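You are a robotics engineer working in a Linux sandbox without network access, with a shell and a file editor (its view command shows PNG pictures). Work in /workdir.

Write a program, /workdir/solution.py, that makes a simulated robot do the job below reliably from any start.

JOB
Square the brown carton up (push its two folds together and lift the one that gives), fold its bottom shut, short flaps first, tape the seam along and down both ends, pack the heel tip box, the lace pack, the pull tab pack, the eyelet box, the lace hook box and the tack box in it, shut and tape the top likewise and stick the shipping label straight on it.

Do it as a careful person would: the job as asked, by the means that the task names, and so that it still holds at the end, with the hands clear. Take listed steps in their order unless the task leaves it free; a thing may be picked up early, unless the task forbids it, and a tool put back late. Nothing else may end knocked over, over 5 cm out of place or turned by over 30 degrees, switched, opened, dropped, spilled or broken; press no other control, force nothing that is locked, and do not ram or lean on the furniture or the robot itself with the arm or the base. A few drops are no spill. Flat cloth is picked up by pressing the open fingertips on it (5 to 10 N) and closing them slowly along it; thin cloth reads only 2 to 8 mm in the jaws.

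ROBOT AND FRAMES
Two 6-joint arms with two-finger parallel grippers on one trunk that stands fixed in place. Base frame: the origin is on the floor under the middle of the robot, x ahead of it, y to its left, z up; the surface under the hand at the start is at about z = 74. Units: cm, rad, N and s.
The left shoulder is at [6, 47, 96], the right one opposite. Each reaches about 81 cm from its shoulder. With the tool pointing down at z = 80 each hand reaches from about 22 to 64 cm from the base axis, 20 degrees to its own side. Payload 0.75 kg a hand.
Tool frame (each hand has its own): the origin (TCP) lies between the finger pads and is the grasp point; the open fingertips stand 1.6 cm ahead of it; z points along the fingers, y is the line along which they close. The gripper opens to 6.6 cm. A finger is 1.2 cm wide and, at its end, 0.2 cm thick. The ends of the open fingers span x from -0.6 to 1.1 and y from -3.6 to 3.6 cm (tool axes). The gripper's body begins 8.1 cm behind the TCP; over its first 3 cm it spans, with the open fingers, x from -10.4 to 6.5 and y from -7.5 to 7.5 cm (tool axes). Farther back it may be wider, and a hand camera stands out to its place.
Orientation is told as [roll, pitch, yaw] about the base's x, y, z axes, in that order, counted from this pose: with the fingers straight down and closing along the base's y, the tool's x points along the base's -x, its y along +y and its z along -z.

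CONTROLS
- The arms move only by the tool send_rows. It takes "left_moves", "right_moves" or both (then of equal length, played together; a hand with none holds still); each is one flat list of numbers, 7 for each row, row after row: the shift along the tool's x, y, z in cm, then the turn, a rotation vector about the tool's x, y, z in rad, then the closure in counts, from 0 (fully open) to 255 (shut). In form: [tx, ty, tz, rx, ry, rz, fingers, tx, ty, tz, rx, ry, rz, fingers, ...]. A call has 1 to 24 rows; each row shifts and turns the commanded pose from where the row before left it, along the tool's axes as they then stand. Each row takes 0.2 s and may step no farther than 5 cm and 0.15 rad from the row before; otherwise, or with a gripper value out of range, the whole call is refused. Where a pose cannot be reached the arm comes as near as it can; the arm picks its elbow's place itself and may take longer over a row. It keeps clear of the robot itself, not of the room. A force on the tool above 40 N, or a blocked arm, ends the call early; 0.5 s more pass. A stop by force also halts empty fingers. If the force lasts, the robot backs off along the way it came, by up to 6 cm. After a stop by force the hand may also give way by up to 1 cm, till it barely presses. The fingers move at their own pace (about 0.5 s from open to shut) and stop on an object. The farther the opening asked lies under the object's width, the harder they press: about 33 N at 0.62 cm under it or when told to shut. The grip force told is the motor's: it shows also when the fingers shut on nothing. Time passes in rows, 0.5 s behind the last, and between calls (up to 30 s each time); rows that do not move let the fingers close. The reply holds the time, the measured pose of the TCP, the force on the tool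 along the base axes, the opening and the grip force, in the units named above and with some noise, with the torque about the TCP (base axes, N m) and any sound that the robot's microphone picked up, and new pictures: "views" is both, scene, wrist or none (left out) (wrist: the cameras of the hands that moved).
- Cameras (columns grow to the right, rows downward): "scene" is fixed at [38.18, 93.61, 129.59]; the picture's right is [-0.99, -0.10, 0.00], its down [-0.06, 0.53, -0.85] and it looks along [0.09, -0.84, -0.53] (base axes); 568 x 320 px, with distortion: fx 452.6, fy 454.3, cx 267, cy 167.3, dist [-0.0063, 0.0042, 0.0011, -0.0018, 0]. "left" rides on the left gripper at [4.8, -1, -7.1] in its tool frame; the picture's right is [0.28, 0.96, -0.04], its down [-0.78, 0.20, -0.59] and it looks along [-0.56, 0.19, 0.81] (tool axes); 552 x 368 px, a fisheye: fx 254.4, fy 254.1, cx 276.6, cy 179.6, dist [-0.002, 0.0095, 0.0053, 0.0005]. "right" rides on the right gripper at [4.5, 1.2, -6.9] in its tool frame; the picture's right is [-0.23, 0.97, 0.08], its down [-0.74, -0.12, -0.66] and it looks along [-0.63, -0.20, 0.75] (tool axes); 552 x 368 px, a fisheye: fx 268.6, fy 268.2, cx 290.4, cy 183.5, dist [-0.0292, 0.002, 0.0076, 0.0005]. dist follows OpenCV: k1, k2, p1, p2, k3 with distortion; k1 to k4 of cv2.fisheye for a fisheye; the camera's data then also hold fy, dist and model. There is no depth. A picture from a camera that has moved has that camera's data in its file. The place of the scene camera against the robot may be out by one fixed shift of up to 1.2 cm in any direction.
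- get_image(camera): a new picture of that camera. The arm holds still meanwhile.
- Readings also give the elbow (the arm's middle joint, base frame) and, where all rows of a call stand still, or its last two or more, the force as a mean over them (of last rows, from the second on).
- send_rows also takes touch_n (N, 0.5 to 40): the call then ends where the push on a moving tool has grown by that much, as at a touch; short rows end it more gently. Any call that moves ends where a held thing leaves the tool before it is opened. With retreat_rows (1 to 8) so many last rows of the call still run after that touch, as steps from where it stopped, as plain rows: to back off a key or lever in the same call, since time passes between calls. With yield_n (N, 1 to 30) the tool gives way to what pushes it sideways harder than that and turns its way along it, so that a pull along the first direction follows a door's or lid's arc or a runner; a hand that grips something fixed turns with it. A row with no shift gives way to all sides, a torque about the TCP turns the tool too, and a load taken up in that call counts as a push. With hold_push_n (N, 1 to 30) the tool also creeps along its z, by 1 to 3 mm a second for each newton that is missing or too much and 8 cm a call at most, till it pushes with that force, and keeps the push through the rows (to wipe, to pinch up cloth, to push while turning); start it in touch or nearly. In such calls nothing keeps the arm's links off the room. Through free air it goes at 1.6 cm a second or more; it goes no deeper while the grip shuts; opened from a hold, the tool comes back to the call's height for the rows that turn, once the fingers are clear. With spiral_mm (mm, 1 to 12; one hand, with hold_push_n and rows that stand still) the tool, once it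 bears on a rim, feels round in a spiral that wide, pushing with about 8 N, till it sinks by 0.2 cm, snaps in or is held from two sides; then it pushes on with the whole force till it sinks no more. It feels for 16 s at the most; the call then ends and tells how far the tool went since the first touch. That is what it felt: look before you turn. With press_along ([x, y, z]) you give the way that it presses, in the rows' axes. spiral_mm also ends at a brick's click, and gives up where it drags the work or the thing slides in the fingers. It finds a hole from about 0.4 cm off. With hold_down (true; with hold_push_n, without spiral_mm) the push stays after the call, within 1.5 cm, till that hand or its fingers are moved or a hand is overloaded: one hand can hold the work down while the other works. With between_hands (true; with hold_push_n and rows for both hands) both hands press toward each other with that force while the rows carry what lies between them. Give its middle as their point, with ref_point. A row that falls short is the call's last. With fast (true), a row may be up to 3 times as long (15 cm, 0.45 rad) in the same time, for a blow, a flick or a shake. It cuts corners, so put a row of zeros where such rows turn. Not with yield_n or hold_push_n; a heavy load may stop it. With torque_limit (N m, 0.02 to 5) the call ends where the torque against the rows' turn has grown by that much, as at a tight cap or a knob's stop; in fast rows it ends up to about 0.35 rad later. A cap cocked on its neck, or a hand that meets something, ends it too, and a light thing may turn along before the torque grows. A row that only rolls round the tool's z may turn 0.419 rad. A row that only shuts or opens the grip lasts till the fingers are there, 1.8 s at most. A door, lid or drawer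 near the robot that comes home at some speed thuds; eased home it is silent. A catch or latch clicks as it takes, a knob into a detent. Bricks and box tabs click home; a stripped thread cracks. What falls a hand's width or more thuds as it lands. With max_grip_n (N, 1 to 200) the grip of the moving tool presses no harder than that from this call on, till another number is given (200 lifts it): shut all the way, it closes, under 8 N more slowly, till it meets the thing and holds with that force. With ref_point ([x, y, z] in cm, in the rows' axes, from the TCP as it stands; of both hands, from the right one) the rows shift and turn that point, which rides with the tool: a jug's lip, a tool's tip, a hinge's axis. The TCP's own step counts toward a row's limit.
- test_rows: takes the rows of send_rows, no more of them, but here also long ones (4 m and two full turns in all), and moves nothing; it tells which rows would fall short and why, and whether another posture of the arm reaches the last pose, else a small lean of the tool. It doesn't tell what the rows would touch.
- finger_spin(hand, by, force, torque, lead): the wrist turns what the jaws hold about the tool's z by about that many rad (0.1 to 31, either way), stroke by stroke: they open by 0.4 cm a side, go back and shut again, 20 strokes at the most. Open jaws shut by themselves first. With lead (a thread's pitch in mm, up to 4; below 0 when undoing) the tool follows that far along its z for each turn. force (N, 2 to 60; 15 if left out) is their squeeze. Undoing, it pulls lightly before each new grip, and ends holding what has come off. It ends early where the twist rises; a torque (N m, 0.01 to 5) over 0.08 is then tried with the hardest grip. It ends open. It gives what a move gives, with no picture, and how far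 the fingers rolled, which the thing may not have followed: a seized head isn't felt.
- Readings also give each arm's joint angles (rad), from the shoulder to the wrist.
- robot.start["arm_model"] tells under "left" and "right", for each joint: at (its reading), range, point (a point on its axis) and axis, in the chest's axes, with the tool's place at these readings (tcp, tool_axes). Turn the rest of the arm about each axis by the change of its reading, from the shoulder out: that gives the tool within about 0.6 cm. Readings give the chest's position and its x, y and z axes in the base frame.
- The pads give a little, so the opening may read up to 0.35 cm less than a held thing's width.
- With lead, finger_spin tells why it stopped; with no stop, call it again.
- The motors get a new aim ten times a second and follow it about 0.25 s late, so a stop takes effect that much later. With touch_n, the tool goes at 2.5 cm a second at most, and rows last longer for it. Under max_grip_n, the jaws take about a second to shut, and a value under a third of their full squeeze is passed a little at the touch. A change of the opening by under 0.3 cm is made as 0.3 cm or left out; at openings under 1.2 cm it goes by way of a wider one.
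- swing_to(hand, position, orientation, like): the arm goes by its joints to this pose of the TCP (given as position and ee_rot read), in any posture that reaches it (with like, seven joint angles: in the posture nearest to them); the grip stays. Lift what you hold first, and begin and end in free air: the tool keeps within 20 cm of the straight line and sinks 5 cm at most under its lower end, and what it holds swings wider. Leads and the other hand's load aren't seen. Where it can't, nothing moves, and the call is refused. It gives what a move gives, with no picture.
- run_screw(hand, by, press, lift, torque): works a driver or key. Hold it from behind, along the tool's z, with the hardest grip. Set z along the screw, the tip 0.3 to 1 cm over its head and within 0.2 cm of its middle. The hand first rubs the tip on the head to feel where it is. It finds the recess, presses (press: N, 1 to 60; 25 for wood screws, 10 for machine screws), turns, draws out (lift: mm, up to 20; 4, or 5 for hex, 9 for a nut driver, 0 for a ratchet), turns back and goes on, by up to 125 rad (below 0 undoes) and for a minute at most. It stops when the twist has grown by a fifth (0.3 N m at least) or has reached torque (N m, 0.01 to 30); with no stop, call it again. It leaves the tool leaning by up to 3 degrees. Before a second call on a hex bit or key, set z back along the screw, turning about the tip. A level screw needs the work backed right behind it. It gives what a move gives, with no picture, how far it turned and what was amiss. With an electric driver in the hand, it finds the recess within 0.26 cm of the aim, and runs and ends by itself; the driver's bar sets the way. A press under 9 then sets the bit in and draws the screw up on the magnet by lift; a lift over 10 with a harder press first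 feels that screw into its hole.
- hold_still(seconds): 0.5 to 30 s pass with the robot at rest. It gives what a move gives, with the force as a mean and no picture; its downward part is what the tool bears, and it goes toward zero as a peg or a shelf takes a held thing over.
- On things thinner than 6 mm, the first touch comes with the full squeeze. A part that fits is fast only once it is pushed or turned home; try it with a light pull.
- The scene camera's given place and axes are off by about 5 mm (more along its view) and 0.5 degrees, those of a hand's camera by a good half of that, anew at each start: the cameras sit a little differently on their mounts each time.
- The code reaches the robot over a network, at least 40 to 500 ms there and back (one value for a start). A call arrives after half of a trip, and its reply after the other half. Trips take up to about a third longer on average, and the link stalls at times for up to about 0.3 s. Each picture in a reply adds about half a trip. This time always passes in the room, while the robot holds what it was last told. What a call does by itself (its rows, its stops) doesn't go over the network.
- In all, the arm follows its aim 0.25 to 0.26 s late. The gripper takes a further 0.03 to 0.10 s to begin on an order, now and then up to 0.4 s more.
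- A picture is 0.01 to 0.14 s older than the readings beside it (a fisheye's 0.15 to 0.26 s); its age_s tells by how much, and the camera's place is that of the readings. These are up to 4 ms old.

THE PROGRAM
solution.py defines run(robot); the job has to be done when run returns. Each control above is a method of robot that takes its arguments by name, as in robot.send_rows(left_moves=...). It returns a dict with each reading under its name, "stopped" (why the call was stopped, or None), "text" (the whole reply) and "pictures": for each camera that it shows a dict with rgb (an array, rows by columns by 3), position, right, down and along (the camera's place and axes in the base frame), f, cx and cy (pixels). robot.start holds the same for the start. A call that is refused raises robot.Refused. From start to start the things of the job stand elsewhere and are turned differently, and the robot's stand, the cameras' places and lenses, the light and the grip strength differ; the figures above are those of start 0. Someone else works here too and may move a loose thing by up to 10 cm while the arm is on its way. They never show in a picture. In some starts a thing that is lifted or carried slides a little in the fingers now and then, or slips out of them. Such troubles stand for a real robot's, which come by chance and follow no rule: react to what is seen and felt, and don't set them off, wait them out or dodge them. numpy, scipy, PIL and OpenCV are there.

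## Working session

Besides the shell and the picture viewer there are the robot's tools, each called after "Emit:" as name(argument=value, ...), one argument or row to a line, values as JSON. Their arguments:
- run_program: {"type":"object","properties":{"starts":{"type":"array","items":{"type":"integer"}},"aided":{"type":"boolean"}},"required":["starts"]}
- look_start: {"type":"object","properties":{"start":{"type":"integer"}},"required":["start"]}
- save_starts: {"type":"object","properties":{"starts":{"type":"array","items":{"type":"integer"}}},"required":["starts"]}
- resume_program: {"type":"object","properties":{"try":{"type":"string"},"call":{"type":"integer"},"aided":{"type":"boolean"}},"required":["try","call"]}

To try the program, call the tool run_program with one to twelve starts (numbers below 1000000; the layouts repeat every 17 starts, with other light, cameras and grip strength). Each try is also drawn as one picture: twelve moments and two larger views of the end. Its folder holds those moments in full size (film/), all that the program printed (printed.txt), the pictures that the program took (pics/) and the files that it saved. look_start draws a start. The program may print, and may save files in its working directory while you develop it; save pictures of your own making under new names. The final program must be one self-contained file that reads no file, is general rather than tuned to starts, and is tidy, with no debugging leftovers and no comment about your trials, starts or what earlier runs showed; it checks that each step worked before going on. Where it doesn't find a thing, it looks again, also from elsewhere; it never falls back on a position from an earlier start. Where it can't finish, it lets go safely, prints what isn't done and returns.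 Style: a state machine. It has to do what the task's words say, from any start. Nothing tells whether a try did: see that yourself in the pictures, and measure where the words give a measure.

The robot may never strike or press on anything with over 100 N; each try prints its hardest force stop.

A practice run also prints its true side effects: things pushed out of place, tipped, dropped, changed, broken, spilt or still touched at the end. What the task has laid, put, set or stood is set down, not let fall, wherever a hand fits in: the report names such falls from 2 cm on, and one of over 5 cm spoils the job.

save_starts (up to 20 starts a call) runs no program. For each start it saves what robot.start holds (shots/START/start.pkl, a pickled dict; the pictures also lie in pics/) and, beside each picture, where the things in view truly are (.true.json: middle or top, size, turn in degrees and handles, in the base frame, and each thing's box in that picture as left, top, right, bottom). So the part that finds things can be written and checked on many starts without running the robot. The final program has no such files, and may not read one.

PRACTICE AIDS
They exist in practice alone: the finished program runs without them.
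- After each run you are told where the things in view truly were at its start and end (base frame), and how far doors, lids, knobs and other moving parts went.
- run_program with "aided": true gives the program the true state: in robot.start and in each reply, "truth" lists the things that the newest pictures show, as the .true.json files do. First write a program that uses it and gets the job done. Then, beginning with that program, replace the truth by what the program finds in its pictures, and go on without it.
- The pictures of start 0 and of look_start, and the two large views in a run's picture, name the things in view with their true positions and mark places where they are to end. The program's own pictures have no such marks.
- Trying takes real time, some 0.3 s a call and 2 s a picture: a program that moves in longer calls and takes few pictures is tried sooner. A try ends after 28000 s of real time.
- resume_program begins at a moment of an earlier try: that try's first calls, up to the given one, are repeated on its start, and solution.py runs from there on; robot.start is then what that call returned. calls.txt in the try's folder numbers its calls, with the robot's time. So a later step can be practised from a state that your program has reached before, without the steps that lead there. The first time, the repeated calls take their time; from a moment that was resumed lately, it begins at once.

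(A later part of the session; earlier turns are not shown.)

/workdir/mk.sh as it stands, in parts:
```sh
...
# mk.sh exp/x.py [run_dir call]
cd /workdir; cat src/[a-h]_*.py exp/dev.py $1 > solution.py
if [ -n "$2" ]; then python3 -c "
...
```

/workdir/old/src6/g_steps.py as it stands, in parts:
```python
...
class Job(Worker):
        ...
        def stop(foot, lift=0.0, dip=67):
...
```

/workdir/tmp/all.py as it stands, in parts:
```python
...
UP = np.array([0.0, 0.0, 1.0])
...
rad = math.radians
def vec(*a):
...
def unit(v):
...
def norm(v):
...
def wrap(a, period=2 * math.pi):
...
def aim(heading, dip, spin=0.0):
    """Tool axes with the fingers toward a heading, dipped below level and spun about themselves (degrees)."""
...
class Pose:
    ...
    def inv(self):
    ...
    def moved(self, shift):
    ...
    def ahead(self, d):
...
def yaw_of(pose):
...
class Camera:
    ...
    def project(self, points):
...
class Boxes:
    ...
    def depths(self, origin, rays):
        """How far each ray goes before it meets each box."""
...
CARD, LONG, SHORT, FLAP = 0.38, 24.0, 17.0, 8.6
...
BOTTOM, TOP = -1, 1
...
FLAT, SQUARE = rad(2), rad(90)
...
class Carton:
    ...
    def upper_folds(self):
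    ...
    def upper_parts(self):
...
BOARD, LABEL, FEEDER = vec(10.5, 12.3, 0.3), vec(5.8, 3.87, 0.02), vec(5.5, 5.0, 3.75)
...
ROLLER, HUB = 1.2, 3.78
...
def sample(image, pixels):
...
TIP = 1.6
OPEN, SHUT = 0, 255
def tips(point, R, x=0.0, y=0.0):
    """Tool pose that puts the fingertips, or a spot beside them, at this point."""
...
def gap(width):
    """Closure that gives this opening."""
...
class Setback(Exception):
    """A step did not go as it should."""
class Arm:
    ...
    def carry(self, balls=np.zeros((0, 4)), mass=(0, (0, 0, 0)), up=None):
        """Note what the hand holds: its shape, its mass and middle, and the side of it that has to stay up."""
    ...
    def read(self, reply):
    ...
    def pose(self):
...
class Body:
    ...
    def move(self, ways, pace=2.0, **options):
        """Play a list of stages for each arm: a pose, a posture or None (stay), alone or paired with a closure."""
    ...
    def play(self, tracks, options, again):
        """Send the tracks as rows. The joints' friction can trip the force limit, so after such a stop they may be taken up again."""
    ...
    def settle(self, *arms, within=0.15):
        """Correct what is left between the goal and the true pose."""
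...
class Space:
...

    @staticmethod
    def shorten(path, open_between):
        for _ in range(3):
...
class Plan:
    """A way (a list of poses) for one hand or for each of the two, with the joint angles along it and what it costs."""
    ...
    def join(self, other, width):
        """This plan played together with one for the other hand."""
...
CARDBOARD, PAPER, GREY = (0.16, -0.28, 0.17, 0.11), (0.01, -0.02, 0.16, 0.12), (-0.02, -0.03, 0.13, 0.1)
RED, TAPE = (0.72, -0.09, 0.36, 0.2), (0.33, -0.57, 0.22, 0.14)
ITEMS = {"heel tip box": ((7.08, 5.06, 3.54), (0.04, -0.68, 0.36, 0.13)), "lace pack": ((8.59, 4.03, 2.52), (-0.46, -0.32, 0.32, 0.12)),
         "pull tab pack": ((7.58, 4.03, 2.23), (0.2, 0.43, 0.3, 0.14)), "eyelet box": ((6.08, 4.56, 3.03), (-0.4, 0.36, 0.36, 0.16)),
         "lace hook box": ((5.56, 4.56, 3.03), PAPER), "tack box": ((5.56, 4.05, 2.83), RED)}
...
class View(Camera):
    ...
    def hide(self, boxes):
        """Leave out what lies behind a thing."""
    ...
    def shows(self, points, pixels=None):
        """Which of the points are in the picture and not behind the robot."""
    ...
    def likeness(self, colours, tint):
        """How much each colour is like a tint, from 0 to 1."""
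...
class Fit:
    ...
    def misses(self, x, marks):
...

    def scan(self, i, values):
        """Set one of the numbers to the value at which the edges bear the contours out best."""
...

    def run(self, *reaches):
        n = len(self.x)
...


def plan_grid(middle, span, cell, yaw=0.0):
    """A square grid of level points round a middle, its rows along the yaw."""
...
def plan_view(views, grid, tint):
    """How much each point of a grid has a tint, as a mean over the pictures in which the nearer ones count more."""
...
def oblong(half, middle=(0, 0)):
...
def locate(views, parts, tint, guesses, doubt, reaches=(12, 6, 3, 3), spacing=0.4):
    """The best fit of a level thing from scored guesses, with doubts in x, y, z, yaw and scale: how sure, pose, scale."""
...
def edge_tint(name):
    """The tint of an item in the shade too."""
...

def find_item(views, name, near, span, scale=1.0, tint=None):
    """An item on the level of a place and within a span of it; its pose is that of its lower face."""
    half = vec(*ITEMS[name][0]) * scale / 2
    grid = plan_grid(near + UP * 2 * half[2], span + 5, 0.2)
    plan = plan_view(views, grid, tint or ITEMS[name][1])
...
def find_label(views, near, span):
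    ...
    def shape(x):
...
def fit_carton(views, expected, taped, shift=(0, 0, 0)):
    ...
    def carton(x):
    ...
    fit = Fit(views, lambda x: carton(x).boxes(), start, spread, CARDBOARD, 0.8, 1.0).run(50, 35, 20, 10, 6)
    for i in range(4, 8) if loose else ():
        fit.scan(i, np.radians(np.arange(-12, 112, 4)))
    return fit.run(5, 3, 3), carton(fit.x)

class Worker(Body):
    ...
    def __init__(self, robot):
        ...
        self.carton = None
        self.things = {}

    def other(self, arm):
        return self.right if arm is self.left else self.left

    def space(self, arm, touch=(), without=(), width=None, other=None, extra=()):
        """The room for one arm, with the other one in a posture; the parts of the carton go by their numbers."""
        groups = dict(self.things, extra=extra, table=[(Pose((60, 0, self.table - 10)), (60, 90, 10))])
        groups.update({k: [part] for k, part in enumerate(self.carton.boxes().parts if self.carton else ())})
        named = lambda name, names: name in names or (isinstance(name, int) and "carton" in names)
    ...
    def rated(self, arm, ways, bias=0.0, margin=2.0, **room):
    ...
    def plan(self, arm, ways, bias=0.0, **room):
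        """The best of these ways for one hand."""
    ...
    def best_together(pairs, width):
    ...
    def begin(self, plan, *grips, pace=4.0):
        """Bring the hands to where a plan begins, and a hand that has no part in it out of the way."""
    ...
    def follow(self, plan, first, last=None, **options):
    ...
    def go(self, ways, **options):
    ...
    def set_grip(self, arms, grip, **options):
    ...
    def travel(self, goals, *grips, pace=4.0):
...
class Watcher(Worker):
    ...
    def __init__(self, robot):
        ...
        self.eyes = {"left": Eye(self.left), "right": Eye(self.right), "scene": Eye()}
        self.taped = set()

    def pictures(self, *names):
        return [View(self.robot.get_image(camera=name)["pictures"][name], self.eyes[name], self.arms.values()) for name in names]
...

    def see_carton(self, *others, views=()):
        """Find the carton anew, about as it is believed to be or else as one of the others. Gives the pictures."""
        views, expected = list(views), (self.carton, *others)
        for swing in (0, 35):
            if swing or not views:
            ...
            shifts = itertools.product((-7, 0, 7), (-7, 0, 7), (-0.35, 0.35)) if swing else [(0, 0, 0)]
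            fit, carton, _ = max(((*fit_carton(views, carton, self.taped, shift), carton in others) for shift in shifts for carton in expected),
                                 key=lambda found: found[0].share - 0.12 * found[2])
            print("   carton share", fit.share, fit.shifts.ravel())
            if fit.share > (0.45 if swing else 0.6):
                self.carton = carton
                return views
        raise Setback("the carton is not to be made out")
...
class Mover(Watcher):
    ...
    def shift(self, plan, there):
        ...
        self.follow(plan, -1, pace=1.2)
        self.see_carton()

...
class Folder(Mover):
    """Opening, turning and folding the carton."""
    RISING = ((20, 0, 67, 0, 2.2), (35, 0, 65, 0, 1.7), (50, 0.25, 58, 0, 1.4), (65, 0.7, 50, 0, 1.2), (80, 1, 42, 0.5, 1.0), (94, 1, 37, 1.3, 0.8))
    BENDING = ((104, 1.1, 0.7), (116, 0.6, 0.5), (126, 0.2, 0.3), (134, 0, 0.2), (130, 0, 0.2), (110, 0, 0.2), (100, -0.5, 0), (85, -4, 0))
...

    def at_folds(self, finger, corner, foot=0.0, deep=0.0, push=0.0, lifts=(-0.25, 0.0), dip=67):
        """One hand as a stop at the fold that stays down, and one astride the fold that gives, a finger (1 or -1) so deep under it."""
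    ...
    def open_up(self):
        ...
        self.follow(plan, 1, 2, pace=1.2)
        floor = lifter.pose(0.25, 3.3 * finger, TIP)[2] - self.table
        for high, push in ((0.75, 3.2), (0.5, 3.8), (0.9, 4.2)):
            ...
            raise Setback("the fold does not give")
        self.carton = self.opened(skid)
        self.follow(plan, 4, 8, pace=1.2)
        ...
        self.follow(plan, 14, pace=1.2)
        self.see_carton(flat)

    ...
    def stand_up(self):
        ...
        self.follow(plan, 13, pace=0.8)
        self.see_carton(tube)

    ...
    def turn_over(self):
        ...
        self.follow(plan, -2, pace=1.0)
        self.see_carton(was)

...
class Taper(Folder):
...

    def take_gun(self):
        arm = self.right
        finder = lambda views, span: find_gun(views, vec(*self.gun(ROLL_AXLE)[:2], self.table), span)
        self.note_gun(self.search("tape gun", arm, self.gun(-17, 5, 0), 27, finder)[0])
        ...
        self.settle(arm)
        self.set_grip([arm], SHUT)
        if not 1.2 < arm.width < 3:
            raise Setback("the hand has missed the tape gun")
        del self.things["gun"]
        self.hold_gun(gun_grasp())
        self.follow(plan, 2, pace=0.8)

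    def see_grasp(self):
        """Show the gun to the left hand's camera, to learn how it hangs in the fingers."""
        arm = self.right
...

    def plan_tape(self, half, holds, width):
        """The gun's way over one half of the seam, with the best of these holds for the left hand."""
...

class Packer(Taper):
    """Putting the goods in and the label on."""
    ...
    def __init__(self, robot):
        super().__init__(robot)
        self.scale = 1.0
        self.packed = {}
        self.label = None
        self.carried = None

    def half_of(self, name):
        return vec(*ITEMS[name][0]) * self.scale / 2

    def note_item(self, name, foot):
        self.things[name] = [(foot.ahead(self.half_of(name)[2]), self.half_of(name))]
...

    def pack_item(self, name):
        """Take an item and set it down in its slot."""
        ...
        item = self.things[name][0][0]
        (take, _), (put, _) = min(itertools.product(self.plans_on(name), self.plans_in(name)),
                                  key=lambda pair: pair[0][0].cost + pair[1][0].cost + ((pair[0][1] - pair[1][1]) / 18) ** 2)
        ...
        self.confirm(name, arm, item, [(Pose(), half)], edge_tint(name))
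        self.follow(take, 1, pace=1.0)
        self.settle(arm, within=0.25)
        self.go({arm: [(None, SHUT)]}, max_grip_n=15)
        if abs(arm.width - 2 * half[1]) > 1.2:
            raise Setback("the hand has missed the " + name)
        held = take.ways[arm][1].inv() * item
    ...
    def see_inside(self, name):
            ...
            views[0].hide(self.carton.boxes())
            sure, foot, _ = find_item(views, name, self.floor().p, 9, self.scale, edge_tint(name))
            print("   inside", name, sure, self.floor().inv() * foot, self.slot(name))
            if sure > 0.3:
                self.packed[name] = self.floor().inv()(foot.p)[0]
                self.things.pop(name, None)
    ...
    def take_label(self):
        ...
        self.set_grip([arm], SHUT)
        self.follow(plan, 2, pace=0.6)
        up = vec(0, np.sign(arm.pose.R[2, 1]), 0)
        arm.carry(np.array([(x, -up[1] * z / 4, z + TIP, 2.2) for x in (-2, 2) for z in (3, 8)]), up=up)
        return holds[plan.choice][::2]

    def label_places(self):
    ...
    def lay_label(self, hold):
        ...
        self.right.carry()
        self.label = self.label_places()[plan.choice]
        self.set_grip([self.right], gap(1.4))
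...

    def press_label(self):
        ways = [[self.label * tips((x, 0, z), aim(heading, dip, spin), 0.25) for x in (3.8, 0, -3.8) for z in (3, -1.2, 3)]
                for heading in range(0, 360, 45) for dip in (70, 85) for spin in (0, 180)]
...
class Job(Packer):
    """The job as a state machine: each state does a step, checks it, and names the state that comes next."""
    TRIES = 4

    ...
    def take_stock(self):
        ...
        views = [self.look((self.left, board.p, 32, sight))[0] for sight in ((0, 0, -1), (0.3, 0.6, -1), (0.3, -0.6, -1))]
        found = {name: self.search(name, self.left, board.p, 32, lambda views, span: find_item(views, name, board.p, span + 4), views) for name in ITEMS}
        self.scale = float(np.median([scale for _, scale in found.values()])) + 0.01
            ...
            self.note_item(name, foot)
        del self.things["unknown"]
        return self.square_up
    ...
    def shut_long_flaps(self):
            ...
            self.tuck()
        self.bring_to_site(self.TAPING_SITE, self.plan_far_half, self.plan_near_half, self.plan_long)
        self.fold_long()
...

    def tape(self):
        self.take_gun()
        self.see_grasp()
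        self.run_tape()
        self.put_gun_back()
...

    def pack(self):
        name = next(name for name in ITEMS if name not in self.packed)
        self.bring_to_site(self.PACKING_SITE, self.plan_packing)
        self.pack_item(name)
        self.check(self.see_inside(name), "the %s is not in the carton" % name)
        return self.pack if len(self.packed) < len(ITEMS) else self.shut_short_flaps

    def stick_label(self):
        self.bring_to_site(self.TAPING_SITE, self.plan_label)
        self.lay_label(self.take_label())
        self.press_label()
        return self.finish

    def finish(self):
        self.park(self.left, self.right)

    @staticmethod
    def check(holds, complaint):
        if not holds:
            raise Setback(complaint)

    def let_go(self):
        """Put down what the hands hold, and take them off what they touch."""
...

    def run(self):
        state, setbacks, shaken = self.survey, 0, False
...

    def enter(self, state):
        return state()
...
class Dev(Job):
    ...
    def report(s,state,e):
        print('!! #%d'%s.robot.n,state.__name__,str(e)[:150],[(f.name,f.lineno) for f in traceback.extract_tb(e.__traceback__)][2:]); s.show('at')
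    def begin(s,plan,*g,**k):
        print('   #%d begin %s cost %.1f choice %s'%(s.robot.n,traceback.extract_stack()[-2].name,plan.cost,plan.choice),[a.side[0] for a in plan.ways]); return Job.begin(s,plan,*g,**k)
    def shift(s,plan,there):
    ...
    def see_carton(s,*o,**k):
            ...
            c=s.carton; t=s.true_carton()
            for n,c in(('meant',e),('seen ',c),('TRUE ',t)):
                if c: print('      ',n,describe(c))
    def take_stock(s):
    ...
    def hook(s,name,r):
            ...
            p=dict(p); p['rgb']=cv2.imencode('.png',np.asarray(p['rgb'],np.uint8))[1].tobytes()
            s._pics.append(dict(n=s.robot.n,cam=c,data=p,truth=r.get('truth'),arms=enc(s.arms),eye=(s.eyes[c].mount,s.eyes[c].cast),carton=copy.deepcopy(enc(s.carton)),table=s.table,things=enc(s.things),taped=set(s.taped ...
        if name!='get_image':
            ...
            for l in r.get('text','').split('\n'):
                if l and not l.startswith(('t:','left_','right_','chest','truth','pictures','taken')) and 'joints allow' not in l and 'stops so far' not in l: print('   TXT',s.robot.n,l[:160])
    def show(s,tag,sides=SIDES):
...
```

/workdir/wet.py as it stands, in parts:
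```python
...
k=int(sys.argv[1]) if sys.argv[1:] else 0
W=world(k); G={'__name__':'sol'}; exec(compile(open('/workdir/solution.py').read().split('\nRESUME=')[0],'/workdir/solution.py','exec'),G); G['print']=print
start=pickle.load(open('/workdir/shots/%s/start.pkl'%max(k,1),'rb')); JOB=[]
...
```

```bash
cd /workdir && cat > tmp/ed.py <<'EOF'
def sub(f,a,b,n=1):
    s=open('/workdir/'+f).read(); assert s.count(a)>=1,(f,a[:60]); assert n!=1 or s.count(a)==1,('many',f,a[:60]); open('/workdir/'+f,'w').write(s.replace(a,b))
def between(f,a,b,new):
    s=open('/workdir/'+f).read(); i=s.index(a); j=s.index(b,i) if b else len(s); open('/workdir/'+f,'w').write(s[:i]+new+s[j:])
EOF
cat > tmp/e1.py <<'EOF'
exec(open('/workdir/tmp/ed.py').read())
E,F,G,H='src/e_see.py','src/f_work.py','src/g_fold.py','src/h_job.py'
between(E,'    def scan(self','    def run(self','''    def support(self, flap):
        """How well the pictures bear out the contours, and the fluted free edge of one box that is a flap."""
        boxes = self.shape(self.x)
        marks = list(self.marks(boxes, 3))
        plain = np.concatenate([mark[4] for mark in marks])
        total = (np.minimum(plain / self.PLAIN / 2, 1) / (1 + (self.misses(self.x, marks) / 2) ** 4) - 0.75).sum()
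        rim = boxes.parts[flap][0](boxes.half[flap] * np.linspace((-0.9, 0, 1), (0.9, 0, 1), 16))
        for view, shift in zip(self.views, self.shifts):
            pixels, sight = view.project(rim), rim - view.pose.p
            seen = view.shows(rim, pixels) & (boxes.depths(view.pose.p, unit(sight)).min(0) > np.linalg.norm(sight, axis=1) - 0.8)
            across = unit(pixels[-1] - pixels[0])[::-1] * (1, -1)
            line = sample(view.colour, (pixels + shift)[:, None] + across * np.arange(-3, 4)[:, None])
            contrast = np.linalg.norm(np.ptp(line, axis=1), axis=1) / (np.linalg.norm(line.mean(1), axis=1) + 30)
            total += (np.minimum(contrast * view.likeness(line, self.tint).max(1) / 0.15, 2) - 1)[seen].sum()
        return total

''')
sub(E,'''    for i in range(4, 8) if loose else ():
        fit.scan(i, np.radians(np.arange(-12, 112, 4)))
''','''    folds = np.radians(np.arange(-32, 108, 4))
    for i, flap in enumerate(expected.upper_parts() if loose else (), 4):
        support = []
        for fit.x[i] in folds:
            support.append(fit.support(flap) - min(((fit.x[i] - start[i]) / 0.2) ** 2, 6))
        fit.x[i] = fit.start[i] = folds[np.argmax(support)]
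''')
between(E,'def find_item(','    grid = plan_grid(near + UP * 2 * half[2]','''def find_item(views, name, half, near, span, tint=None):
    """An item of these half sizes, on the level of a place and within a span of it; its pose is that of its lower face."""
''')
sub(F,'''        self.taped = set()
''','''        self.taped = set()
        self.last_seen = None
''')
between(F,'    def see_carton(','        for swing in','''    def see_carton(self, views=()):
        """Find the carton anew, about as it is believed to be or else as it was last seen. Gives the pictures."""
        views, expected = list(views), dict.fromkeys((self.carton, self.last_seen or self.carton))
''')
sub(F,'carton in others)','carton is not self.carton)')
sub(F,'self.carton = carton\n                return views','self.carton = self.last_seen = carton\n                return views')
sub(G,'((20, 0, 67, 0, 2.2), (35, 0, 65, 0, 1.7),','((20, 0, 68, 0, 2.6), (35, 0, 66, 0, 1.9),')
sub(G,'dip=67):','dip=68):')
between(G,'        floor = lifter.pose(','        self.carton = self.opened(skid)','''        low = stop.pose(-0.25, 0, TIP)[2] - self.table - CARD
        high = lifter.pose(0.25, 3.3 * finger, TIP)[2] - self.table + (1.0, 1.1, 0.85)[self.setbacks % 3]
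        pinch = lambda push, lift=0, foot=0, off=0: self.at_folds(finger, 0, foot, 0, push, (low + off, high + lift))
        play([pinch(-1.6, 0, -1, 0.3), pinch(-0.7, off=0.1), pinch(-0.7)], 1.2)
        self.settle(lifter, within=0.1)
        play([pinch(2.8), pinch(2.9, 2.5)], 0.4)
        print("   pinch", low, high, squeeze())
        self.check(squeeze() > 1.5, "a hand has slipped off its fold")
        rising = list(zip(*plan.ways.values()))[2:4]
        play(rising, 0.5)
        print("   given", squeeze())
        if not 0.7 < squeeze() < 2.8:
            play([rising[0], pinch(1, 2.5)], 1.2)
            raise Setback("the fold does not give")
''')
sub(G,'self.see_carton(flat)','self.see_carton()')
sub(G,'self.see_carton(tube)','self.see_carton()')
sub(G,'self.see_carton(was)','self.see_carton()')
sub(F,'''        self.things = {}

''','''        self.things = {}
        self.setbacks = 0

    @staticmethod
    def check(holds, complaint):
        if not holds:
            raise Setback(complaint)

''')
between(H,'    @staticmethod\n    def check','    def let_go','')
# gun
sub(H,'''        self.set_grip([arm], SHUT)
        if not 1.2 < arm.width < 3:
            raise Setback("the hand has missed the tape gun")
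''','''        self.set_grip([arm], SHUT, max_grip_n=16)
        self.check(1.2 < arm.width < 3, "the hand has missed the tape gun")
''')
sub(H,'''        self.follow(plan, 2, pace=0.8)

    def see_grasp''','''        self.follow(plan, 2, pace=0.8)
        self.set_grip([arm], SHUT, max_grip_n=200)

    def see_grasp''')
sub(H,'''    def take_gun(self):
''','''    def take_gun(self):
        """Lift the gun with a light grip, so that it swings down till its handle bears on the hand, then hold it fast."""
''')
between(H,'    def plan_tape(','class Packer','''    def plan_tape(self):
        """The gun's way, and a hold for the left hand, for the far half of the seam; its choice is the same for the near half."""
        lid, grasp, halves = self.carton.lid(), self.grasp, []
        room = dict(touch=["carton"], without=self.carton.upper_parts() + ["gun"], margin=1.5)
        self.hold_gun(grasp or gun_grasp())
        way = [on_tape_line(lid, *stage) * self.grasp for stage in self.FAR_HALF + self.NEAR_HALF]
        whole, middle = self.plan(self.right, [way], width=2, **room), len(self.FAR_HALF)
        astride = [tips((7, 0, 0), aim(heading, dip, spin), 0.25) for dip in (60, 50, 40) for spin in (0, 180) for heading in (180, 165)]
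        aside = [tips((x, -6.3, 0), aim(heading, dip, spin), 0.25)
                 for x in (5, 1) for heading in (90, 115, 140) for dip in (35, 50) for spin in (0, 90, 180, 270)]
        for first, last, holds, width, high in ((0, middle, astride, 6.6, 9), (middle, len(way), aside, 0, 4)):
            steps = [first, first, *range(first, last)]
            gun = Plan(whole.cost / 2, {self.right: [way[i] for i in steps]}, {self.right: whole.angles[self.right][steps]})
            ways = [[(lid * hold).moved(UP * above) for above in (high, 4) + (-1.7,) * (last - first)] for hold in holds]
            halves.append(self.best_together([(hold, gun) for hold in self.rated(self.left, ways, width=width, **room)], 3))
        if not grasp:
            self.grasp = None
            self.right.carry()
        far, near = halves
        return Plan(far.cost + near.cost, far.ways, far.angles, near)

    def tape_hangs_on(self):
        """Whether tape has been heard to come off the roll since it was last heard to be cut."""
        return re.findall(r"\\b(?:rip|snap)\\b", self.heard)[-1:] == ["rip"]

    def run_tape(self):
        """Tape up the far end, along the seam and down the near end, while the left hand holds the flaps and the carton."""
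        left, right = self.left, self.right
        far = self.plan_tape()
        near = far.choice
        self.begin(far, OPEN, SHUT, pace=2.5)
        self.confirm_carton()
        self.follow(far, 1, 3, pace=1.0)
        self.carton.upper_folds()[:] = SQUARE
        self.follow(far, 3, 4, pace=0.5)
        self.follow(far, 4, pace=0.5)
        self.go({left: far.ways[left][1:2]})
        self.travel({left: near.angles[left][0]}, SHUT)
        self.go({left: near.ways[left][2:3]}, pace=1.0)
        self.go({right: near.ways[right][3:-4]}, pace=0.5)
        self.cut_tape(near.ways[right][-5:])
        self.go({left: near.ways[left][1:2]})

    def cut_tape(self, way):
        """Tip the blade into the tape and draw back; again and harder, if no snap is heard."""
        inward = -self.carton.lid().R[:, 0]
        for more in (0, 0.5, 1.0):
            self.move({self.right: [pose.moved(inward * more) for pose in way[:3]]}, pace=0.5)
            if not self.tape_hangs_on():
                break
        self.go({self.right: way[3:]}, pace=0.7)

    def tape_seen(self, views):
        """The share of the seam, and of the strip down each end, that the pictures show under tape."""
        lid, shares = self.carton.lid(), []
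        views = views + self.look(*((arm, lid(end * LONG / 2, 0, -3), 24, lid.R @ (-end, 0, -1)) for arm, end in ((self.left, 1), (self.right, -1))))
        for view in views:
            view.hide(self.carton.boxes())
        for first, last in ((-11, 11), (-17, -15), (15, 17)):
            strip = np.array([[on_tape_line(lid, s, 0, ROLLER - 0.1)(0, 0, y) for s in np.linspace(first, last, 12)] for y in (-0.8, 0.8)])
            tape, card = plan_view(views, strip, TAPE), plan_view(views, strip, CARDBOARD)
            shares.append(float((tape >= card).mean()))
            print("   tape", tape.mean(), card.mean())
        return shares


''')
sub(H,'self.plan_far_half, self.plan_near_half, self.plan_long','self.plan_tape, self.plan_long')
sub(H,'''    def tape(self):
''','''    def tape(self):
        if self.plan_tape().cost > self.LIMIT - 4 * self.setbacks:
            self.bring_to_site(self.TAPING_SITE, self.plan_tape)
''')
# items
sub(H,'''        self.scale = 1.0
''','''        self.halves = {}
''')
between(H,'    def half_of(','    def note_item','')
s=open('/workdir/'+H).read()
import re
s=re.sub(r'self\.half_of\((\w+)\)',r'self.halves[\1]',s); open('/workdir/'+H,'w').write(s)
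between(H,'    def pack_item(','        (take, _), (put, _)','''    def see_item(self, name):
        """Find an item anew; if it is not found as it lay, it may have come to lie on another face."""
        (item, half), = self.things[name]
        foot, sizes = item.ahead(-half[2]).p, np.sort(half)

        def finder(views, span):
            found = [(find_item(views, name, half, foot, span), half)]
            if found[0][0][0] < 0.6:
                found += [(find_item(views, name, sizes[order], foot, span), sizes[order]) for order in ([2, 1, 0], [2, 0, 1], [1, 0, 2])]
            best, self.halves[name] = max(found, key=lambda entry: entry[0][0])
            return best

        self.note_item(name, self.search(name, self.left, foot, 22, finder)[0])
        return self.things[name][0]

    def pack_item(self, name):
        """Take an item and set it down in its slot."""
        arm, (item, half) = self.left, self.see_item(name)
''')
sub(H,'find_item(views, name, self.floor().p, 9, self.scale, edge_tint(name))','find_item(views, name, self.halves[name], self.floor().p, 9, edge_tint(name))')
sub(H,'            if sure > 0.3:\n','            if sure > 0.4 and oblong((LONG / 2, SHORT / 2))(self.floor().inv()(foot.p)[:2]) < 0:\n')
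between(H,'        found = {name: self.search(name','        del self.things["unknown"]','''        found = {}
        for name, (size, _) in ITEMS.items():
            finder = lambda views, span: find_item(views, name, vec(*size) / 2, board.p, span + 4)
            found[name] = self.search(name, self.left, board.p, 32, finder, views)
        scale = np.median([scale for _, scale in found.values()]) + 0.01
        for name, (foot, _) in found.items():
            self.halves[name] = vec(*ITEMS[name][0]) * scale / 2
            self.note_item(name, foot)
''')
between(H,'    def pack(self):','    def finish','''    def pack(self):
        waiting = [name for name in ITEMS if name not in self.packed]
        name = waiting[0]
        if not (self.setbacks and self.see_inside(name)):
            self.bring_to_site(self.PACKING_SITE, self.plan_packing)
            self.pack_item(name)
            self.check(self.see_inside(name), "the %s is not in the carton" % name)
        return self.pack if waiting[1:] else self.shut_short_flaps

    def stick_label(self):
        if not self.label_laid:
            self.bring_to_site(self.TAPING_SITE, self.plan_label)
            self.lay_label(self.take_label())
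        self.see_label()
        self.press_label()
        self.check(abs(wrap(yaw_of(self.see_label()) - yaw_of(self.carton.pose), SQUARE)) < rad(8), "the label is not straight")
        return self.finish

''')
sub(H,'''        self.label = None
''','''        self.label, self.label_laid = None, None
''')
sub(H,'''        self.follow(plan, 2, pace=0.6)
''','''        self.follow(plan, 2, pace=0.6)
        left_behind = locate(self.pictures(arm.side, "scene"), [(Pose(), LABEL)], PAPER, [(0, self.label)], (1, 1, 0.2, 0.1, 0.001))[0]
        print("   left behind", left_behind)
        self.check(left_behind < 0.55, "the hand has missed the shipping label")
''')
sub(H,'self.label = self.label_places()[plan.choice]','self.label_laid = self.label_places()[plan.choice]')
sub(H,'''    def press_label(self):
        ways = [[self.label * tips''','''    def see_label(self):
        """Find the label on the carton."""
        self.see_carton()
        lid = self.carton.lid().p
        self.label_laid = self.search("label on the carton", self.right, lid, 26, lambda views, _: find_label(views, lid, 8))[0]
        print("   label", self.carton.lid().inv() * self.label_laid)
        return self.label_laid

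    def press_label(self):
        ways = [[self.label_laid * tips''')
sub(H,'''        self.carried = None
        arm.carry()
        self.set_grip([arm], gap(arm.width + 0.9), max_grip_n=200)
        self.go({arm: [put.ways[arm][3].ahead(-2.5)] + put.ways[arm][1::-1]})
''','''        self.carried = None
        self.things[name] = [(arm.pose * held, half)]
        arm.carry()
        self.set_grip([arm], gap(arm.width + 0.9), max_grip_n=200)
        self.go({arm: [put.ways[arm][3].ahead(-2.5)] + put.ways[arm][1::-1]})
''')
sub(H,'''                self.follow(take, 1, pace=1.0)
            self.carried = None
''','''                self.follow(take, 1, pace=1.0)
            else:
                self.note_item(name, Pose((*self.left.pose.p[:2], self.table + BOARD[2])))
            self.carried = None
''')
between(H,'    def run(self):','    def enter','''    def undone(self):
        steps = [("squaring the carton up", self.carton and self.carton.corner > rad(55)), ("shutting and taping the bottom", BOTTOM in self.taped)]
        steps += [("packing the " + name, name in self.packed) for name in ITEMS]
        steps += [("shutting and taping the top", TOP in self.taped), ("sticking the label on straight", False)]
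        return ", ".join(step for step, done in steps if not done)

    def give_up(self):
        for step in (self.let_go, self.finish):
            try:
                step()
            except (Setback, self.robot.Refused) as trouble:
                self.report(step, trouble)
        print("Not done: " + self.undone())

    def run(self):
        state = self.survey
        while state:
            if self.setbacks == self.TRIES:
                return self.give_up()
            try:
                if self.setbacks:
                    self.let_go()
                    if self.carton:
                        self.see_carton()
                state, self.setbacks = self.enter(state), 0
            except (Setback, self.robot.Refused) as trouble:
                self.setbacks += 1
                self.report(state, trouble)

''')
sub(H,'TRIES = 4','TRIES = 5')
sub('exp/dev.py','scale=s.scale,','halves=dict(s.halves),')
sub('exp/dev.py',"plan.cost,plan.choice)","plan.cost,getattr(plan.choice,'cost',plan.choice))")
sub('exp/dev.py',"""            for n,c in(('meant',e),('seen ',c),('TRUE ',t)):
                if c: print('      ',n,describe(c))""","""            far=lambda a,b,k: np.abs(np.r_[(a.middle()-b.middle())/.6,wrap(yaw_of(a.pose)-yaw_of(b.pose),math.pi)/.03,(a.corner-b.corner)/.04,(a.upper_folds()-b.upper_folds())/.15]).max()>k
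            if far(e,c,3): print('       meant',describe(e))
            print('       seen ',describe(c))
            if t and far(t,c,1): print('       TRUE ',describe(t))""")
sub('exp/dev.py',"print('   TXT',s.robot.n,l[:160])","print('   TXT',s.robot.n,l.split(' (the readings')[0].split('; the commanded')[0][:140])")
sub('exp/dev.py',"str(e)[:150]","str(e)[:80]")
sub(F,'print("   carton share", fit.share, fit.shifts.ravel())','print("   carton share %.2f" % fit.share)')
EOF
python3 tmp/e1.py && grep -n "scale\|half_of" dry.py wet.py | head; ./mk.sh exp/all.py && time python3 wet.py 0 2>&1 | tail -15; tail -30 out.txt | cut -c1-160
```

```text
dry.py:22:        def search(s,name,*a): return {'tape gun':s.gun,'shipping label':s.label}.get(name) or s.things[name][0][0].ahead(-s.half_of(name)[2]),1
dry.py:28:    D.scale=T['lace pack']['size'][0]/8.59
dry.py:29:    for n in ITEMS: D.note_item(n,P(n).ahead(-D.half_of(n)[2]))
wet.py:18:        h=W.half_of(n); inside='gun' in D.things and 'unknown' not in D.things and n not in D.things and not D.carried
Traceback (most recent call last):
  File "/workdir/wet.py", line 5, in <module>
    W=world(k); G={'__name__':'sol'}; exec(compile(open('/workdir/solution.py').read().split('\nRESUME=')[0],'/workdir/solution.py','exec'),G); G['print']=print
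  File "/workdir/dry.py", line 29, in world
    for n in ITEMS: D.note_item(n,P(n).ahead(-D.half_of(n)[2]))
                                              ^^^^^^^^^
AttributeError: 'Dry' object has no attribute 'half_of'
real	0m0.452s
user	0m0.513s
sys	0m0.027s
tail: cannot open 'out.txt' for reading: No such file or directory
```

```bash
cd /workdir && cat dry.py wet.py dryall.sh | cut -c1-260
```

```text
"""dry.py layouts... : whole job without simulator, vision replaced by the belief"""
import sys,os
sys.path.insert(0,'/workdir/tmp'); os.makedirs('/workdir/tmp/dry',exist_ok=True); os.chdir('/workdir/tmp/dry')
import L; from L import *
LAY=pickle.load(open('/workdir/tmp/layouts.pkl','rb')); FOUND=pickle.load(open('/workdir/tmp/found.pkl','rb'))
def world(k):
    class Fake:
        class Refused(Exception): pass
        start=pickle.load(open('/workdir/shots/%s/start.pkl'%max(k,1),'rb'))
        def __getattr__(s,name):
            def call(**kw):
                r=dict(D.reply); r.update(stopped=None,text='',pictures={},truth=None); r['t']+=0.8+kw.get('seconds',0)+max(len(kw.get(a+'_moves',())) for a in SIDES)/35
                for side,a in D.arms.items():
                    r[side+'_joint angles']=list(np.insert(a.goal_q-a.offsets,2,0)); r[side+'_width']=round(max(6.6*(1-a.grip/255),{'tape':2*(side=='right'),'pack':4.5*(side=='left')}.get(D.state,0)),2)
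                    if D.state=='square_up': r[side+'_joint angles'][0]-=0.02
                return r
            return call
    class Dry(Dev):
        TRIES=1
        def nothing(s,*a,**k): return []
        show=snap=see_carton=confirm=confirm_carton=see_grasp=tape_seen=pictures=nothing
        def search(s,name,*a): return {'tape gun':s.gun,'shipping label':s.label}.get(name) or s.things[name][0][0].ahead(-s.half_of(name)[2]),1
        def see_inside(s,name): s.packed[name]=s.slot(name); return True
    D=Dry(Fake()); T=LAY[k]; c=T['brown carton']; D.table=c['foot_top_z'][0]; D.carton=Carton(lying(*c['centre'][:2],rad(c['yaw']),D.table),FLAT)
    P=lambda n,d=0:Pose(T[n]['centre'],rz(rad(T[n]['yaw']+d)))
    D.outline=FOUND[k]['hull']; lf=dec(FOUND[k]['leaf']); D.things['leaflet']=[(lf*p*Pose((3,0,0)),np.add(h,(3,0,0))) for p,h in LEAFLET]
    D.things['board']=[(P('spares board'),np.array(T['spares board']['size'])/2)]; D.note_gun(P('red tape gun')*Pose((14.13,-5.05,0))); D.note_label(P('shipping label',90))
    D.scale=T['lace pack']['size'][0]/8.59
    for n in ITEMS: D.note_item(n,P(n).ahead(-D.half_of(n)[2]))
    D.survey=D.square_up; return D
if __name__=='__main__':
    for k in map(int,sys.argv[1:]):
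        print('#### layout',k); world(k).run()
"""wet.py layout : solution.py as built, with crude pictures of what is believed; catches plain errors"""
import sys,os
sys.path.insert(0,'/workdir'); import dry; from dry import *
k=int(sys.argv[1]) if sys.argv[1:] else 0
W=world(k); G={'__name__':'sol'}; exec(compile(open('/workdir/solution.py').read().split('\nRESUME=')[0],'/workdir/solution.py','exec'),G); G['print']=print
start=pickle.load(open('/workdir/shots/%s/start.pkl'%max(k,1),'rb')); JOB=[]
init=G['Body'].__init__
def grab(s,r): JOB.append(s); init(s,r)
G['Body'].__init__=grab
col=lambda t,g=130:(lambda e:np.clip(g*(e-0.09*e.max())/0.9,0,255))(np.exp((t[0],0,t[1])))
MOUNT={c:W.arms[c].link.frames(joints_read(start,c))[2].inv()*Camera(start['pictures'][c]).pose for c in SIDES}
def picture(c):
    D=JOB[0]; d=dict(start['pictures'][c]); cam=Camera(d)
    if c in SIDES: cam.pose=D.arms[c].link.frames(D.arms[c].reading)[2]*MOUNT[c]; d.update(position=cam.pose.p,right=cam.pose.R[:,0],down=cam.pose.R[:,1],along=cam.pose.R[:,2])
    gun=D.right.pose*D.grasp.inv() if D.grasp else W.gun
    O=[([(Pose((68,0,W.table-2)),(45,65,2))],(70,110,140)),((D.carton or W.carton).boxes().parts,col(CARDBOARD)),(W.things['board'],col(GREY,170)),([(gun*p,h) for p,h in GUN_RED],col(RED,70)),(W.things['feeder'],(40,40,40)),([(D.label or W.label,LABEL)],(250,2
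    for n in ITEMS:
        h=W.half_of(n); inside='gun' in D.things and 'unknown' not in D.things and n not in D.things and not D.carried
        O.append(([(D.floor()*Pose((D.slot(n),3.8*D.SLOTS[n][1],h[2])),h)] if inside else W.things[n],(255,255,255) if 'hook' in n else col(ITEMS[n][1],100)))
    B=Boxes(sum((list(o[0]) for o in O),[])); C=np.array([o[1] for o in O for _ in o[0]],float)
    uv=np.mgrid[:cam.h:2,:cam.w:2][::-1].reshape(2,-1).T+.5; rays=cam.rays(uv); dep=B.depths(cam.pose.p,rays); i=dep.argmin(0); z=np.minimum(dep.min(0),999)
    loc=np.einsum('nij,ni->nj',B.R[i],cam.pose.p+rays*z[:,None]-B.p[i])/B.half[i]; f=np.abs(loc).argmax(1); n=B.R[i,:,f]*np.sign(loc[np.arange(len(f)),f])[:,None]
    im=C[i]*(0.7+0.33*n@unit((.3,.4,1)))[:,None]; im[z>900]=(60,70,80)
    d['rgb']=cv2.resize(np.uint8(np.clip(im,0,255)).reshape(cam.h//2,cam.w//2,3),(cam.w,cam.h)); return d
class Fake:
    class Refused(Exception): pass
    start=start
    def __getattr__(s,name):
        def call(**kw):
            D=JOB[0]; r=dict(D.reply); r.update(stopped=None,text='snap',pictures={},truth=None); r['t']+=0.8+kw.get('seconds',0)+max(len(kw.get(a+'_moves',())) for a in SIDES)/35
            names=[f.name for f in traceback.extract_stack()]
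            if 'run_tape' not in names: r['text']=''
            if name=='get_image': r['pictures']={kw['camera']:picture(kw['camera'])}
            for side,a in D.arms.items():
                r[side+'_joint angles']=list(np.insert(a.goal_q-a.offsets,2,0)); r[side+'_width']=round(max(6.6*(1-a.grip/255),2*(side=='right' and 'tape' in names),4.5*(side=='left' and 'pack_item' in names)),2)
                if 'open_up' in names and 'travel' not in names: r[side+'_joint angles'][0]-=0.02
            return r
        return call
G['run'](Fake())
#!/bin/bash
cd /workdir; python3 dry.py 0 1 2 3 4 5 6 7 8 > tmp/dry_a.txt 2>&1 & python3 dry.py 9 10 11 12 13 14 15 16 > tmp/dry_b.txt 2>&1; wait; cat tmp/dry_a.txt tmp/dry_b.txt | grep -E "####|!!|finish|Error|cost ([4-9]|[0-9][0-9])\." | cut -c1-160
```

```bash
cd /workdir && python3 - <<'EOF'
exec(open('/workdir/tmp/ed.py').read())
sub('dry.py',"s.half_of(name)","s.halves[name]")
sub('dry.py',"    D.scale=T['lace pack']['size'][0]/8.59\n","    D.halves={n:vec(*ITEMS[n][0])*T['lace pack']['size'][0]/8.59/2 for n in ITEMS}\n")
sub('dry.py',"D.half_of(n)","D.halves[n]")
sub('dry.py',"see_grasp=tape_seen=pictures=nothing","see_grasp=pictures=check=nothing\n        def tape_seen(s,*a): return [1,1,1]\n        def see_label(s): return s.label_laid")
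sub('dry.py',"if __name__=='__main__':\n","if __name__=='__main__':\n    L.locate=lambda *a:(0,0,0)\n")
sub('wet.py',"h=W.half_of(n); inside='gun' in D.things and 'unknown' not in D.things and n not in D.things and not D.carried","h=W.halves[n]; inside='gun' in D.things and 'unknown' not in D.things and (n not in D.things or norm(D.things[n][0][0].p-D.floor().p)<11) and not D.carried")
sub('wet.py',"(D.label or W.label,LABEL)","(D.label_laid or W.label.moved(-20*UP*(D.right.grip==255 and D.state=='stick_label')),LABEL)")
EOF
time python3 wet.py 0 2>&1 | grep -v "share\|seen\|confirm\|search" | tail -32 | cut -c1-200
```

```text
   #72 at l tip[41.7 22.6 74. ] e[0.48 0.71 0.  ] F[-1.  0.  0.] w6.6
   #72 at r tip[ 43.4 -14.1  78.1] e[ 0.65 -0.74  0.  ] F[0. 0. 0.] w6.6
== square_up #80 t167 real12 cpu18
   site 1 -0.5901874796836845
   #80 begin open_up cost 0.4 choice (-1, 8) ['l', 'r']
   pinch -0.24999999999997613 0.6000000000000143 1.4574570362657697
!! #88 square_up a hand has slipped off its fold [('square_up', 1968), ('open_up', 1419), ('check', 1065)]
   #88 at l tip[41.8 22.6 74. ] e[0.48 0.71 0.  ] F[-1.  0.  0.] w6.6
   #88 at r tip[ 43.4 -14.   78.2] e[ 0.66 -0.74  0.  ] F[0. 0. 0.] w6.6
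== square_up #96 t190 real13 cpu19
   site 1 -0.5905608755770057
   #96 begin open_up cost 0.4 choice (-1, 8) ['l', 'r']
   pinch -0.24999999999996192 0.3500000000000142 1.4593841660227223
!! #104 square_up a hand has slipped off its fold [('square_up', 1968), ('open_up', 1419), ('check', 1065)]
   #104 at l tip[41.8 22.6 74. ] e[0.48 0.71 0.  ] F[-1.  0.  0.] w6.6
   #104 at r tip[ 43.5 -14.   78. ] e[ 0.66 -0.74  0.  ] F[0. 0. 0.] w6.6
== square_up #112 t213 real14 cpu21
   site 1 -0.5909525941252205
   #112 begin open_up cost 0.4 choice (-1, 8) ['l', 'r']
   pinch -0.24999999999999034 0.5000000000000284 1.4615481894503746
!! #120 square_up a hand has slipped off its fold [('square_up', 1968), ('open_up', 1419), ('check', 1065)]
   #120 at l tip[41.8 22.7 74. ] e[0.48 0.71 0.  ] F[-1.  0.  0.] w6.6
   #120 at r tip[ 43.6 -14.   78.1] e[ 0.66 -0.75  0.  ] F[0. 0. 0.] w6.6
== square_up #128 t236 real15 cpu22
   site 1 -0.5914053135793059
   #128 begin open_up cost 0.4 choice (-1, 8) ['l', 'r']
   pinch -0.24999999999999034 0.5999999999999859 1.4637803437460255
!! #136 square_up a hand has slipped off its fold [('square_up', 1968), ('open_up', 1419), ('check', 1065)]
   #136 at l tip[41.9 22.7 74. ] e[0.48 0.71 0.  ] F[-1.  0.  0.] w6.6
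   #136 at r tip[ 43.6 -13.9  78.2] e[ 0.66 -0.75  0.  ] F[0. 0. 0.] w6.6
Not done: squaring the carton up, shutting and taping the bottom, packing the heel tip box, packing the lace pack, packing the pull tab pack, packing the eyelet box, packing the lace hook box, packing
END #141 t260 real16
real	0m15.972s
user	0m21.709s
sys	0m1.095s
```

```bash
cd /workdir && sed -i 's/-=0.02$/-=0.026/' wet.py dry.py && time python3 wet.py 0 2>&1 | grep -v "share\|seen\|confirm\|search\|site\|pack" | tail -32 | cut -c1-160
```

```text
   TXT 380 snap
   TXT 381 snap
   TXT 382 snap
   TXT 383 snap
   TXT 384 snap
   TXT 385 snap
   TXT 386 snap
   TXT 387 snap
   TXT 388 snap
   #388 begin put_gun_back cost 2.0 choice 75 ['r']
   tape 0.15160255 0.9834604
   tape 0.14369424 0.9595333
   tape 0.1470155 0.9481656
   tape [0.0, 0.0, 0.0]
== stick_label #400 t928 real102 cpu117
   #402 begin take_label cost 3.4 choice 7 ['r']
   left behind 0.0
   #411 begin lay_label cost 2.4 choice 0 ['l', 'r']
   #436 at l tip[ 34.7   6.  101.3] e[0. 0. 0.] F[-1.  0.  0.] w6.6
   #436 at r tip[ 41.  -10.2 105.8] e[0. 0. 0.] F[0. 0. 0.] w6.6
== stick_label #444 t1000 real107 cpu125
   #458 at l tip[ 34.8   6.1 101.3] e[0. 0. 0.] F[-1.  0.  0.] w6.6
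   #458 at r tip[ 41.1 -10.1 105.8] e[0. 0. 0.] F[0. 0. 0.] w6.6
== stick_label #466 t1022 real111 cpu129
   #480 at l tip[ 34.9   6.2 101.3] e[0. 0. 0.] F[-1.  0.  0.] w6.6
   #480 at r tip[ 41.2 -10.  105.8] e[0. 0. 0.] F[0. 0. 0.] w6.6
== stick_label #488 t1045 real114 cpu134
   label [-0.01 10.22  0.01] z[0. 0. 1.] x[-1.  0.  0.]
   #500 begin press_label cost 0.0 choice 22 ['r']
   label [-0.05 10.23  0.02] z[0. 0. 1.] x[-1. -0.  0.]
== finish #511 t1079 real118 cpu139
END #513 t1086 real118
real	1m58.387s
user	2m13.929s
sys	0m4.793s
```

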